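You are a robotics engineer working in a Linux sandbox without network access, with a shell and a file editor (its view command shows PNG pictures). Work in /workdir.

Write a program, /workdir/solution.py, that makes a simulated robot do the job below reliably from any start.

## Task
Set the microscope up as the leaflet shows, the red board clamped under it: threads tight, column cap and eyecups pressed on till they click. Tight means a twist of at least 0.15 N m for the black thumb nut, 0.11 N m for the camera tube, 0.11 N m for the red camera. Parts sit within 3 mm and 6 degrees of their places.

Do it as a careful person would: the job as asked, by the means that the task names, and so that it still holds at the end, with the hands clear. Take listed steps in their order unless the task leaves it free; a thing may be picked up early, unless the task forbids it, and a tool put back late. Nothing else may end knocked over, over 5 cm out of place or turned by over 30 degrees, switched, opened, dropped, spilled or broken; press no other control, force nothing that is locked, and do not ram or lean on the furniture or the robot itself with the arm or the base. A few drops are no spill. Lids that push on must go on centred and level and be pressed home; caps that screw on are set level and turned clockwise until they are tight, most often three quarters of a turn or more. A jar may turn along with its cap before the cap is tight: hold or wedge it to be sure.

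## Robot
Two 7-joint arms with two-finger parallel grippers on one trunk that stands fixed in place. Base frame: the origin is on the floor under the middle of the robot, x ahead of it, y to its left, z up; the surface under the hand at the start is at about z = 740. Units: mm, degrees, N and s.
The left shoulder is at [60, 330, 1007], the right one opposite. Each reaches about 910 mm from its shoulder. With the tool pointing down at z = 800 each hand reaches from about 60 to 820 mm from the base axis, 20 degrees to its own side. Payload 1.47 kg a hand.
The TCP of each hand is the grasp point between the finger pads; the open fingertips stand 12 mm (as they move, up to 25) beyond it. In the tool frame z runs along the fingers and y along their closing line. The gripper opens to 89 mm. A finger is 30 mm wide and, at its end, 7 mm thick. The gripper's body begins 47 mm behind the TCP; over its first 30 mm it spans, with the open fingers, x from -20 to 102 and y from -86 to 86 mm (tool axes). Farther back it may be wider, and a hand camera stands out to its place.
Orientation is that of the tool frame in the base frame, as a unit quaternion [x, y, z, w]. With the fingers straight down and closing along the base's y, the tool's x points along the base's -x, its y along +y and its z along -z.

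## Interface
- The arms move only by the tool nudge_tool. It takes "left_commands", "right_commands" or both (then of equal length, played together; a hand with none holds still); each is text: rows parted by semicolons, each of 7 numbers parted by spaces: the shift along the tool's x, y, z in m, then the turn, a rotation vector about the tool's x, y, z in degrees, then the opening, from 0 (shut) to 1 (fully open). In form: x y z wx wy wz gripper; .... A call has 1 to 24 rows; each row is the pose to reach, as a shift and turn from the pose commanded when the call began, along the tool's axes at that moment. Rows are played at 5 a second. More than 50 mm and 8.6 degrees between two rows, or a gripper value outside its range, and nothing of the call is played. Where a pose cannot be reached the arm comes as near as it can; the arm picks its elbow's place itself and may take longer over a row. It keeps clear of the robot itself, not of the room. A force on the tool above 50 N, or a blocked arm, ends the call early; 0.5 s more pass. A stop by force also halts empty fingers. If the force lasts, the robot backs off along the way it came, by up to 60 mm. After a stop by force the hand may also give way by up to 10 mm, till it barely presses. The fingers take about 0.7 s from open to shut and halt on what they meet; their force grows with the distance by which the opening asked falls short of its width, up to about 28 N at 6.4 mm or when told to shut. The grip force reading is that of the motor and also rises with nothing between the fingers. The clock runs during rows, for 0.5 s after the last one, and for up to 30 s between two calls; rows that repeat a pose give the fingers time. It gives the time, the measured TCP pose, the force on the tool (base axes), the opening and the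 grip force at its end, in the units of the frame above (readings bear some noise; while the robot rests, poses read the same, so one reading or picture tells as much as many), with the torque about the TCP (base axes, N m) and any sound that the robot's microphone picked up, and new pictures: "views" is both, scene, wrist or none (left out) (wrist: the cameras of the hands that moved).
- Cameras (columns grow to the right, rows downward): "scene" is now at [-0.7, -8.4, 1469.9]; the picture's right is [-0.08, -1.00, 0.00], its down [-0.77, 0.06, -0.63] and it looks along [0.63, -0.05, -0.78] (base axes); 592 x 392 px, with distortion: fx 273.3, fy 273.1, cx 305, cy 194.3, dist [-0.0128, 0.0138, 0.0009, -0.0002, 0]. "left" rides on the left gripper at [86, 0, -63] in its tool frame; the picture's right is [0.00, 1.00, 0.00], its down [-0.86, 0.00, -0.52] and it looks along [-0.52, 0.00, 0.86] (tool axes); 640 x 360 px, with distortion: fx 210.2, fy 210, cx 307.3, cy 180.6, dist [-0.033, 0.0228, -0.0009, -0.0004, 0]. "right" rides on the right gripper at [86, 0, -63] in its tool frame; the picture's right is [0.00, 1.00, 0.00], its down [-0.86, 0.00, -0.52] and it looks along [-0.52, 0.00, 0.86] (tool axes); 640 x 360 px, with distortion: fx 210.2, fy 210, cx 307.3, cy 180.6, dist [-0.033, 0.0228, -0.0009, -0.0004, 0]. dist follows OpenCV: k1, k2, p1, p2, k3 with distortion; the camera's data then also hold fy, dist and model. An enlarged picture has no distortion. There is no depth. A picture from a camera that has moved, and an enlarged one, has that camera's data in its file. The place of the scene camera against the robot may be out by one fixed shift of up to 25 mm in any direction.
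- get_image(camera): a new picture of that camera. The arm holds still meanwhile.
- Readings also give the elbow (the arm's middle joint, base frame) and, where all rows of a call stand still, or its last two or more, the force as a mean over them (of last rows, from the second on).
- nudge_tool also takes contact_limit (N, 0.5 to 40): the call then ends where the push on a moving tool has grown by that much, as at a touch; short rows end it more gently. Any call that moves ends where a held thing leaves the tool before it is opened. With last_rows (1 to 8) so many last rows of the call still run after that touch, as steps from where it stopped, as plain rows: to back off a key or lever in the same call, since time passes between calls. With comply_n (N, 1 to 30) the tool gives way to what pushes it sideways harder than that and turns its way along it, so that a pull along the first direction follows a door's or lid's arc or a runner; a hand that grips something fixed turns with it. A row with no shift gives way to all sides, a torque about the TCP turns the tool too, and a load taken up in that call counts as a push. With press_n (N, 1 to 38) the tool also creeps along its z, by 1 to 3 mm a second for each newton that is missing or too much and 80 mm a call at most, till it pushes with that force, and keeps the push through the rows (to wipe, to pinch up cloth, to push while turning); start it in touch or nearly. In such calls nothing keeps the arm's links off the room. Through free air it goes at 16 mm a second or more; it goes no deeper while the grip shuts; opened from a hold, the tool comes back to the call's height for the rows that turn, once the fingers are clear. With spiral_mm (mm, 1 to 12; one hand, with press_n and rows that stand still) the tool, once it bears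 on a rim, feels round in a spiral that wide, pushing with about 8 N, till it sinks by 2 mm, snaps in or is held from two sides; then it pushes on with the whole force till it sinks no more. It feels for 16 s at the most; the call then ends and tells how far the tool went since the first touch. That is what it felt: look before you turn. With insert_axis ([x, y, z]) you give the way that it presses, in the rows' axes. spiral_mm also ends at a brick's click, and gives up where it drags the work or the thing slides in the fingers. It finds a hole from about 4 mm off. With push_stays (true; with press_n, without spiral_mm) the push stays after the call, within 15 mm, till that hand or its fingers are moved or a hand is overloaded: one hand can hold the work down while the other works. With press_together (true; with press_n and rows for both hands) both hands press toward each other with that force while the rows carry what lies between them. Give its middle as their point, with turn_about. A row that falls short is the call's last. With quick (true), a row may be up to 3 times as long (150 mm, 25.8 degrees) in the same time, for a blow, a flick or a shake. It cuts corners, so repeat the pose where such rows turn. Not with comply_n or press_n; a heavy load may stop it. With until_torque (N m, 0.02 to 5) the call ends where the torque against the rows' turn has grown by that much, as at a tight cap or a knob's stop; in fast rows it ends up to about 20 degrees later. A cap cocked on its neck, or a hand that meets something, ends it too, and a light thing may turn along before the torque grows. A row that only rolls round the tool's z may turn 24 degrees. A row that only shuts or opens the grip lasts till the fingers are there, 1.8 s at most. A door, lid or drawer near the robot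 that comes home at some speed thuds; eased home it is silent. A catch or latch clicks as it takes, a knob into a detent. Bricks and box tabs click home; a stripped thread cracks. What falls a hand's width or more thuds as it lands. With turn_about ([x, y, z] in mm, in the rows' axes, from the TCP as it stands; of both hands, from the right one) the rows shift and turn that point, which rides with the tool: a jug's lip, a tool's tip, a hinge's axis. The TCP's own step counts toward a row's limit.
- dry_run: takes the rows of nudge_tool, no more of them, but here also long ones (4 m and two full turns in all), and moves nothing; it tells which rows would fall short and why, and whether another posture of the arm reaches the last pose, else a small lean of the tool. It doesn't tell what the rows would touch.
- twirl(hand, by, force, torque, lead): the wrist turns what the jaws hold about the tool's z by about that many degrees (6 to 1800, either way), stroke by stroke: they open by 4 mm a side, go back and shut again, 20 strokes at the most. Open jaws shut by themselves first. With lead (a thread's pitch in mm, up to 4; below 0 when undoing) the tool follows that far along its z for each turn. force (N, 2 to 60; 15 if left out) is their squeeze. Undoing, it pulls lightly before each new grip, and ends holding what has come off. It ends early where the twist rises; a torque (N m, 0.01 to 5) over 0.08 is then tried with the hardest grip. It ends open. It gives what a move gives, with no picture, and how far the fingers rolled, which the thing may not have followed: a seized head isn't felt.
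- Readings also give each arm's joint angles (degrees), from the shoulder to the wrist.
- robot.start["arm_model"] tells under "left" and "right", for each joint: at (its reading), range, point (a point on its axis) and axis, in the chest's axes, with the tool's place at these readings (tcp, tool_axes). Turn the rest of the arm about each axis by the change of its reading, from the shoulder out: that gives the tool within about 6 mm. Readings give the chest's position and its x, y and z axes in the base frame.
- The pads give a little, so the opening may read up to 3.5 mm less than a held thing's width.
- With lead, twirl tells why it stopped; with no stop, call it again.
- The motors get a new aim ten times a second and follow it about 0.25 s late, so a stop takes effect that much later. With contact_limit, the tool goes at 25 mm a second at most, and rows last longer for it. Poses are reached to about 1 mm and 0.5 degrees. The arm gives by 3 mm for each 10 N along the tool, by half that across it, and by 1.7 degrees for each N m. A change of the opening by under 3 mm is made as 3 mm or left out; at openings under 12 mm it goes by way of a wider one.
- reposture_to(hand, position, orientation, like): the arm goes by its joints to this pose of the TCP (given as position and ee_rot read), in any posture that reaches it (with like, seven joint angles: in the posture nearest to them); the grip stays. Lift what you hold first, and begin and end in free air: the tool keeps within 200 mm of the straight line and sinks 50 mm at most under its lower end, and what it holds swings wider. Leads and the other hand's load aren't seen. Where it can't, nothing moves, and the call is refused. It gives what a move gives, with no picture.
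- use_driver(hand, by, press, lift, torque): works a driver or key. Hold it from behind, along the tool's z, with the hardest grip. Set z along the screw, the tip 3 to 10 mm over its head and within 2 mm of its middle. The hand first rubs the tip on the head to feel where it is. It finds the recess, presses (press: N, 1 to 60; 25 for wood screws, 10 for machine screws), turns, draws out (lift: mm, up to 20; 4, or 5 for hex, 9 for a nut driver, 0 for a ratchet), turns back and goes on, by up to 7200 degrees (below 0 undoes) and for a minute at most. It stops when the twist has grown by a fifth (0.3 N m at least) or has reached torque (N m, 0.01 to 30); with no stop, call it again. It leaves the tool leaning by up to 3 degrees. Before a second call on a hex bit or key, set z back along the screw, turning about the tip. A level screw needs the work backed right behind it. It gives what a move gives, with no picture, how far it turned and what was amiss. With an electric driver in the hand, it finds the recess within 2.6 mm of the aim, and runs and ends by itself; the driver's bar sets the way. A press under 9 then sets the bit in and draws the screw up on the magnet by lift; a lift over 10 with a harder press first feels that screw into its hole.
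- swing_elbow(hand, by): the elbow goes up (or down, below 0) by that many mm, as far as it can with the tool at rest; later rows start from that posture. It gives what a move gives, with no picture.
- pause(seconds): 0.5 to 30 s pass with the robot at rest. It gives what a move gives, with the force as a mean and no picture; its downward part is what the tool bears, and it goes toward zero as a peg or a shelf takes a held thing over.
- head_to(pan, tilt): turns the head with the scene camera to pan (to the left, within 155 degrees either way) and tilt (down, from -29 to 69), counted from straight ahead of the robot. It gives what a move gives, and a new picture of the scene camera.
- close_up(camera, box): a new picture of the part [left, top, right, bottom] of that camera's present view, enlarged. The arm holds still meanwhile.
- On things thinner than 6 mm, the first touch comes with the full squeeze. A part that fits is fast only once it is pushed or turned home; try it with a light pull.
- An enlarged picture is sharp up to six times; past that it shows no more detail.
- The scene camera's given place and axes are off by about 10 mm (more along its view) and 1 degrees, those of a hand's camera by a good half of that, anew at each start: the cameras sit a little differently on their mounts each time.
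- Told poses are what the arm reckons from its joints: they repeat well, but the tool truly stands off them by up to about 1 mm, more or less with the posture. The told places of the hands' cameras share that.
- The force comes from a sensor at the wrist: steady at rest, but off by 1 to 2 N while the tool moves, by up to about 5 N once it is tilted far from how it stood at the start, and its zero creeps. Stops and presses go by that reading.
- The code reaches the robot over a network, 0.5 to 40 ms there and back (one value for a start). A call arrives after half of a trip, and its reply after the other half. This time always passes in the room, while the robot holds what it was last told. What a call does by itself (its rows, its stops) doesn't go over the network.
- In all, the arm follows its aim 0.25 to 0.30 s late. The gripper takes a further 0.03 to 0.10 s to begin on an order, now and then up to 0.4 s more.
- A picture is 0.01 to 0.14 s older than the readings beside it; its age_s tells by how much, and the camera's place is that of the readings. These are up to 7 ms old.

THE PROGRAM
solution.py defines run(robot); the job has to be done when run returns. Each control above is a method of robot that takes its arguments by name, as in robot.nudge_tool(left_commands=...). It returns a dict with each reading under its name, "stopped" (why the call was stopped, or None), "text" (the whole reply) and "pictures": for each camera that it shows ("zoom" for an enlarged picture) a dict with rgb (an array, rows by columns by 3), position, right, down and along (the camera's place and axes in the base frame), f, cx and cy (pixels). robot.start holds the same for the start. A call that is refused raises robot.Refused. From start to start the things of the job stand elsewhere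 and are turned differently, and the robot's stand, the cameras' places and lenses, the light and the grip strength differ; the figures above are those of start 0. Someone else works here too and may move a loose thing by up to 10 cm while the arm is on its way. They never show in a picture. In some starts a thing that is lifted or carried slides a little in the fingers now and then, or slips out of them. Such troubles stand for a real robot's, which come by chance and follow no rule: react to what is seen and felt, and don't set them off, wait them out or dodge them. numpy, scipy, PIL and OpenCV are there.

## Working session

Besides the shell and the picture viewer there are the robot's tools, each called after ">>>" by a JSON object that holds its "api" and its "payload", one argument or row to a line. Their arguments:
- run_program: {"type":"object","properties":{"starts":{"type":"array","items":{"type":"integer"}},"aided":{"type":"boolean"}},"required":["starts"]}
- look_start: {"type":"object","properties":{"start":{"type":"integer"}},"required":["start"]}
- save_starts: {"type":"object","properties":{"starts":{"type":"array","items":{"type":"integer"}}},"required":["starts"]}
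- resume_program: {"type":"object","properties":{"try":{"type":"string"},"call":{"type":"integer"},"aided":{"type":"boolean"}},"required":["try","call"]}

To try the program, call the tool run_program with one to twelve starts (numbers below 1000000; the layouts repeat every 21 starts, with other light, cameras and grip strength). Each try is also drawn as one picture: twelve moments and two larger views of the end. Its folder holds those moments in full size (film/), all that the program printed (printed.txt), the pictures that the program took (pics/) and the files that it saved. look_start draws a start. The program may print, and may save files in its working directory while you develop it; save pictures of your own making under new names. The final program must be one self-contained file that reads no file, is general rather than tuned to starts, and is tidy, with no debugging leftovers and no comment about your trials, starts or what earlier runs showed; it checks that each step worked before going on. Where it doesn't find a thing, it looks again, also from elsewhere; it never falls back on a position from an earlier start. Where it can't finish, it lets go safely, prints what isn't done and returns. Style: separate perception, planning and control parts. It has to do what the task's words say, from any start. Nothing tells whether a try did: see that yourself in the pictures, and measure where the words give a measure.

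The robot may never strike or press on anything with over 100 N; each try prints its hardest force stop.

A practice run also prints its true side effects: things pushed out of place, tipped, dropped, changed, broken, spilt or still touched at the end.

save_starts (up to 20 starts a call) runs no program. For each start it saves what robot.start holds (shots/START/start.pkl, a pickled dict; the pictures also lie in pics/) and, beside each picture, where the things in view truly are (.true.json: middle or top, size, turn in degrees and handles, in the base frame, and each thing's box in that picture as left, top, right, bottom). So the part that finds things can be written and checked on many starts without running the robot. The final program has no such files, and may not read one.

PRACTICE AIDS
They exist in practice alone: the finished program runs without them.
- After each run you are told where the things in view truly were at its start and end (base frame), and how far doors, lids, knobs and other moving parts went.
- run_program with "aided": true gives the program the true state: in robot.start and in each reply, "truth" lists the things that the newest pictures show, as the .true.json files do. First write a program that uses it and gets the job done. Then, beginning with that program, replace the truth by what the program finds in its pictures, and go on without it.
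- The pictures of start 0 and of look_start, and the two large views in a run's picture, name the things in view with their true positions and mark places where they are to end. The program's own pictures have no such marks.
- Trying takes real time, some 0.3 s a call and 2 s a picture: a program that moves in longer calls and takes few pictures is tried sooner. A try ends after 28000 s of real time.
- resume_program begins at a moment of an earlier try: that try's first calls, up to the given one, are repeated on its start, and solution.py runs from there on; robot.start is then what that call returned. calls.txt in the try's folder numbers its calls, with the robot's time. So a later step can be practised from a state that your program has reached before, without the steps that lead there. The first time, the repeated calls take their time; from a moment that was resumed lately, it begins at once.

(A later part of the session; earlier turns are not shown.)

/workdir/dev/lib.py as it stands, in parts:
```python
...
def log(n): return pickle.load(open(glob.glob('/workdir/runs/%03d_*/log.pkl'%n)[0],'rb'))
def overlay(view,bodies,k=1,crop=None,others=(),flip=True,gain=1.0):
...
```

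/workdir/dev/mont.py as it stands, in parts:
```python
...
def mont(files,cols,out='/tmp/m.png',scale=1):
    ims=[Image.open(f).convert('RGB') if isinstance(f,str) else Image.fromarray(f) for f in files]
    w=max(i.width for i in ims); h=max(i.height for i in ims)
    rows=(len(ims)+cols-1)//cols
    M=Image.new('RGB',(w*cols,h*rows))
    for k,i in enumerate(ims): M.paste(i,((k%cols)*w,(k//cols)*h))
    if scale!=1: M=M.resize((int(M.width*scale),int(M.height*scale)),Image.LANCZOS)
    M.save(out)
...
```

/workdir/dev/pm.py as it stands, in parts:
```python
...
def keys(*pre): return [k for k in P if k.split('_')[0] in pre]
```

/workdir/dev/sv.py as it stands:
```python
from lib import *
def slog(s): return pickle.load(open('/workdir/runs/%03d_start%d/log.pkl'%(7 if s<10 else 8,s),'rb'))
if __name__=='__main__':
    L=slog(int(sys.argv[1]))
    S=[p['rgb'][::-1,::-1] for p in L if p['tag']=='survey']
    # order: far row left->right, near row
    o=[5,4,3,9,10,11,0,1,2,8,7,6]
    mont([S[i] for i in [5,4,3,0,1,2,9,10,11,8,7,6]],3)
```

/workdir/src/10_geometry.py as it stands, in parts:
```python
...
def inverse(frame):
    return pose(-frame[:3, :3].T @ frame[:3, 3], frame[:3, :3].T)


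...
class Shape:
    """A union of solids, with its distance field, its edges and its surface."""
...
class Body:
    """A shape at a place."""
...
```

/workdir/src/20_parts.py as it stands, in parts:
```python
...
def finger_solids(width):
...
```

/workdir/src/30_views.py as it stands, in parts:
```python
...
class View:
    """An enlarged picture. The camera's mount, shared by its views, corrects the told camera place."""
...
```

View /tmp/m.png

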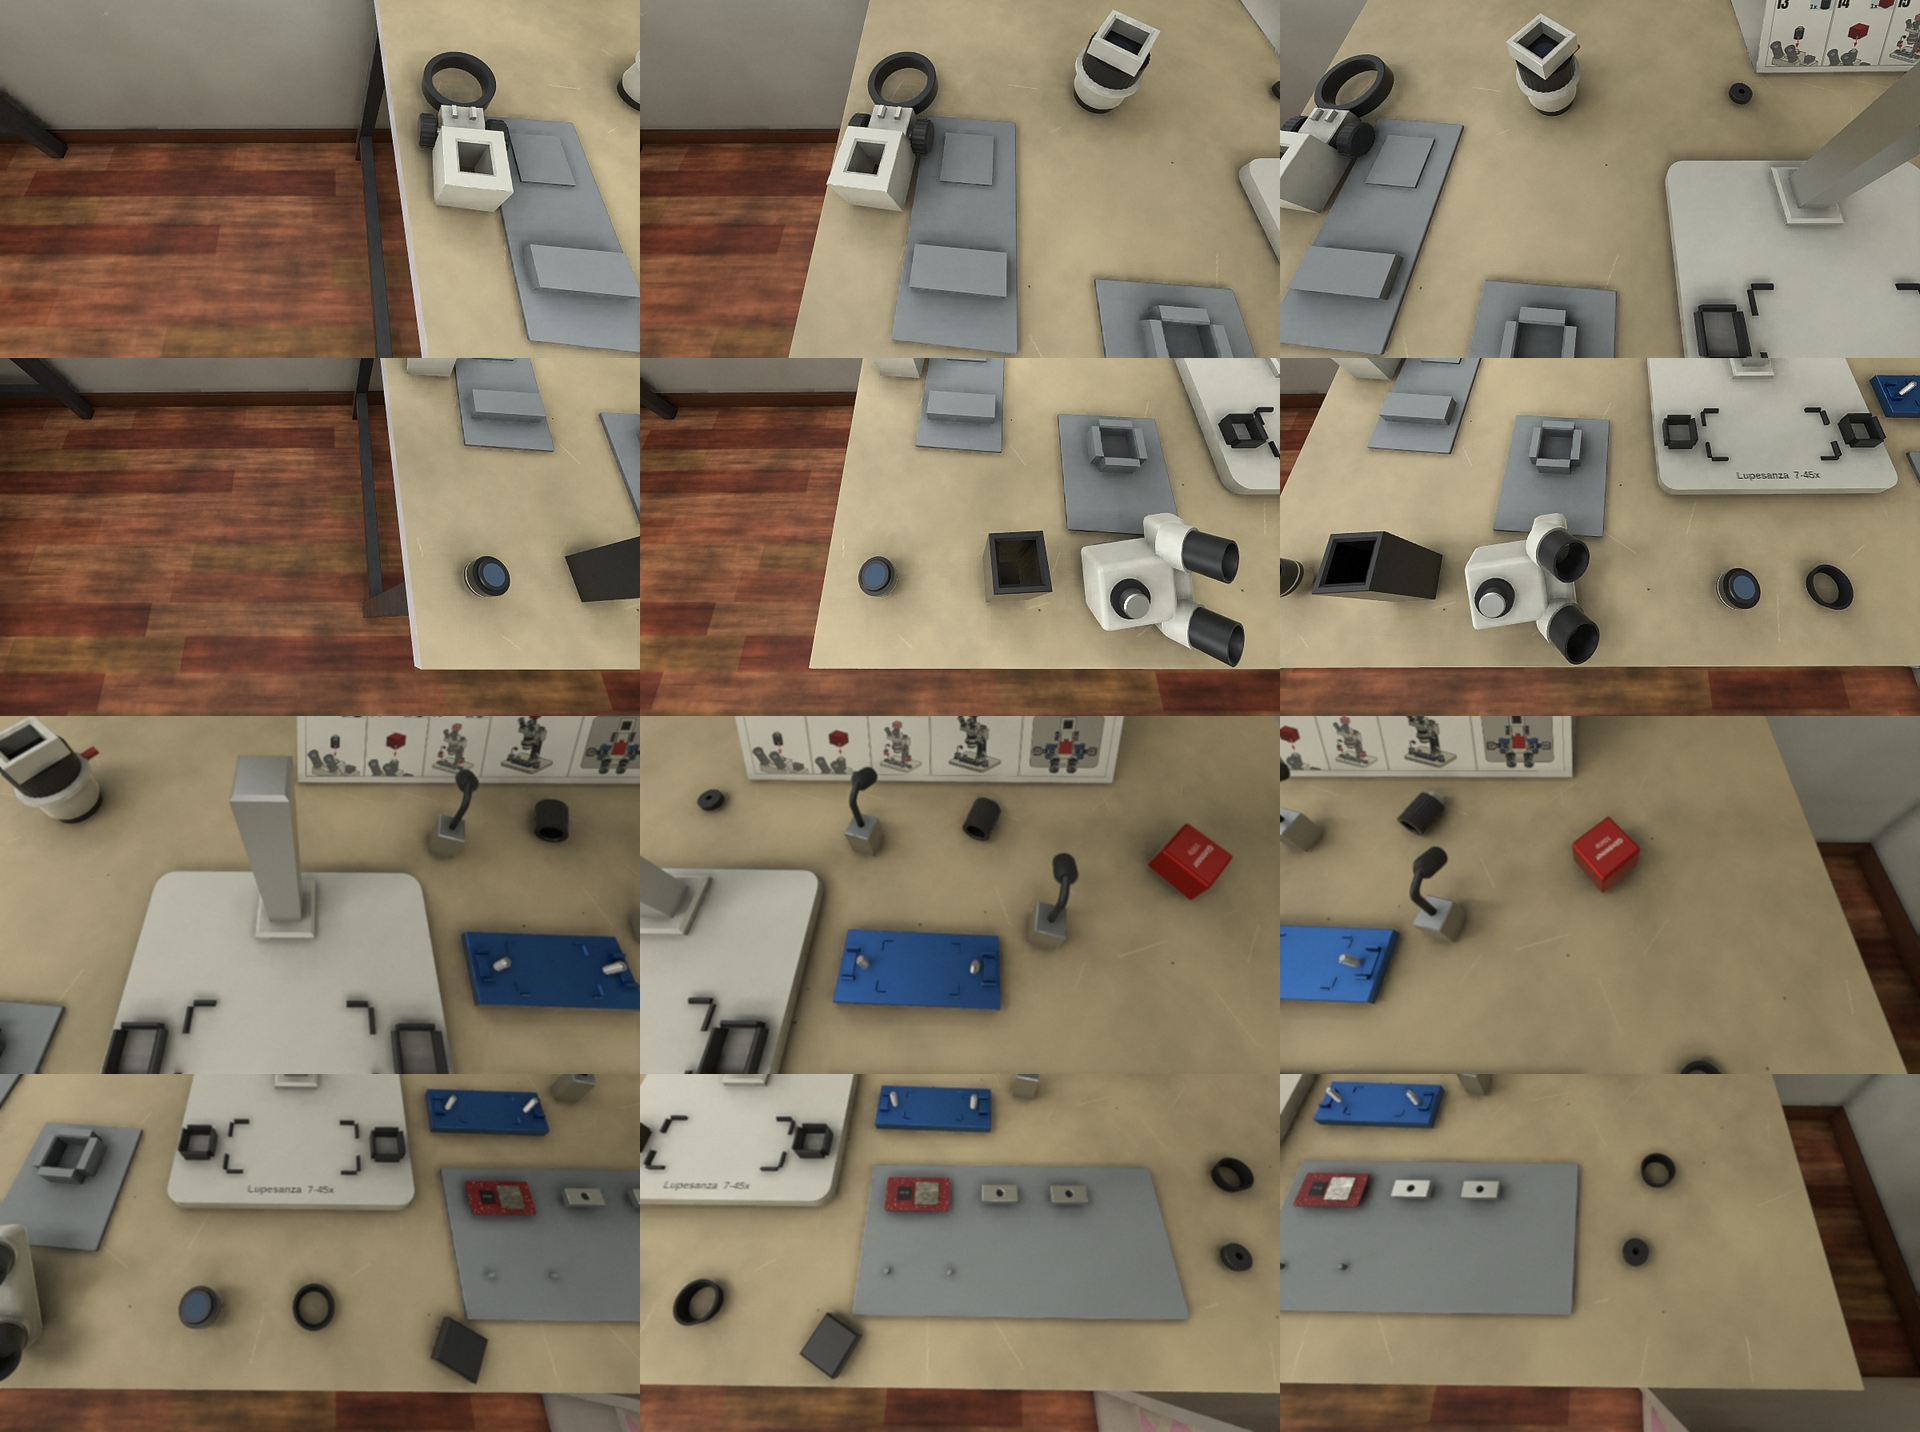

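```bash
cd /workdir/dev; python3 - <<'E'
from sv import *
L=slog(0)
for p in L[:3]: print({k:v for k,v in p.items() if k not in('rgb','state')},p['rgb'].shape)
print(L[-1]['rgb'].shape,L[-1]['box'])
s=pickle.load(open('/workdir/shots/0/start.pkl','rb'))
print(s.keys()); print({k:v for k,v in s['pictures']['left'].items() if k!='rgb'})
print(s['arm_model']['left']['range'])
print(s['text'][-900:])
for r in (5,6):
    for p in log(r):
        if isinstance(p,dict) and p.get('box') is not None:
            b=p['box']
            if abs((b[2]-b[0])/(b[3]-b[1])-16/9)>.1: print(r,p['cam'],b,p['rgb'].shape)
M=pickle.load(open('MF.pkl','rb'))
v=View(s['pictures']['left'],M[0,'left'])
b=Body(Shape(finger_solids(88.75),2.),v.told@inverse(HAND_CAMERA))
mont([overlay(v,[b],k=2,flip=False,gain=1.5)],1)
E
```

```text
{'position': array([ 430.2,  510.3, 1111.2]), 'right': array([ 0.,  1., -0.]), 'down': array([ 0.86, -0.  ,  0.52]), 'along': array([ 0.52, -0.  , -0.86]), 'f': 574.7, 'cx': 655.4, 'cy': -39.5, 'age_s': 0.031, 'cam': 'left', 'tag': 'finger', 'box': [70, 195, 300, 324]} (358, 640, 3)
{'position': array([ 430.2,  510.4, 1111.2]), 'right': array([ 0.,  1., -0.]), 'down': array([ 0.86, -0.  ,  0.52]), 'along': array([ 0.52, -0.  , -0.86]), 'f': 574.0, 'cx': -17.1, 'cy': -39.4, 'age_s': 0.038, 'cam': 'left', 'tag': 'finger', 'box': [315, 195, 545, 324]} (358, 640, 3)
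{'position': array([ 430.2,  510.4, 1111.2]), 'right': array([ 0.,  1., -0.]), 'down': array([ 0.86, -0.  ,  0.52]), 'along': array([ 0.52, -0.  , -0.86]), 'f': 363.2, 'cx': 320.1, 'cy': 315.3, 'age_s': 0.035, 'cam': 'left', 'tag': 'survey', 'box': [125, 0, 489, 205]} (358, 640, 3)
(393, 592, 3) [np.float64(325.8762338286057), np.float64(119.5670152886497), np.float64(489.8562338286057), np.float64(227.79381528864968)]
dict_keys(['stopped', 'text', 'time', 'left_position', 'left_ee_rot', 'left_wrist_force', 'left_ft_torque', 'left_grip_width', 'left_grip_force', 'left_joint angles', 'left_elbow', 'right_position', 'right_ee_rot', 'right_wrist_force', 'right_ft_torque', 'right_grip_width', 'right_grip_force', 'right_joint angles', 'right_elbow', 'chest position', 'chest axes', 'head pan, tilt', 'pictures', 'arm_model'])
{'position': array([ 257.6,  185.9, 1167.9]), 'right': array([ 0.,  1., -0.]), 'down': array([ 0.86, -0.  ,  0.52]), 'along': array([ 0.52, -0.  , -0.86]), 'f': 210.2, 'cx': 307.3, 'cy': 180.6, 'fy': 210.0, 'dist': array([-0.03,  0.02, -0.  , -0.  ,  0.  ]), 'model': 'radial', 'age_s': 0.021}
[[-175.0, 175.0], [-116.0, 118.0], [-175.0, 175.0], [-3.0, 181.0], [-175.0, 175.0], [-95.0, 178.0], [-175.0, 175.0]]
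time: 0.0
left_position: [343.8, 186.5, 1105.4]
left_ee_rot: [0.0, 1.0, 0.0, 0.0]
left_wrist_force: [0.0, 0.0, 0.0]
left_ft_torque: [0.0, 0.0, 0.0]
left_grip_width: 88.8
left_grip_force: 0.0
left_joint angles: [52.1, -32.3, -17.6, 122.1, -9.3, 89.1, -142.8]
left_elbow: [2.1, 430.1, 1281.0]
right_position: [437.0, -152.6, 1016.5]
right_ee_rot: [0.003, 1.0, 0.001, 0.001]
right_wrist_force: [0.0, 0.0, 0.0]
right_ft_torque: [0.0, 0.0, 0.0]
right_grip_width: 88.8
right_grip_force: 0.1
right_joint angles: [83.0, -20.0, -50.8, 120.9, -16.1, 72.6, -140.8]
right_elbow: [92.1, -403.0, 1293.8]
chest position: [0.0, -0.0, 1006.9]
chest axes: [[1.0, 0.0004, 0.0], [-0.0004, 1.0, 0.0], [0.0, 0.0, 1.0]]
head pan, tilt: [-4.8, 50.8]
6 scene [150, 100, 310, 206] (393, 592, 3)
6 scene [270, 100, 430, 206] (393, 592, 3)
6 scene [380, 100, 540, 206] (393, 592, 3)
6 scene [120, 170, 280, 276] (393, 592, 3)
6 scene [250, 170, 410, 276] (393, 592, 3)
6 scene [380, 170, 540, 276] (393, 592, 3)
```

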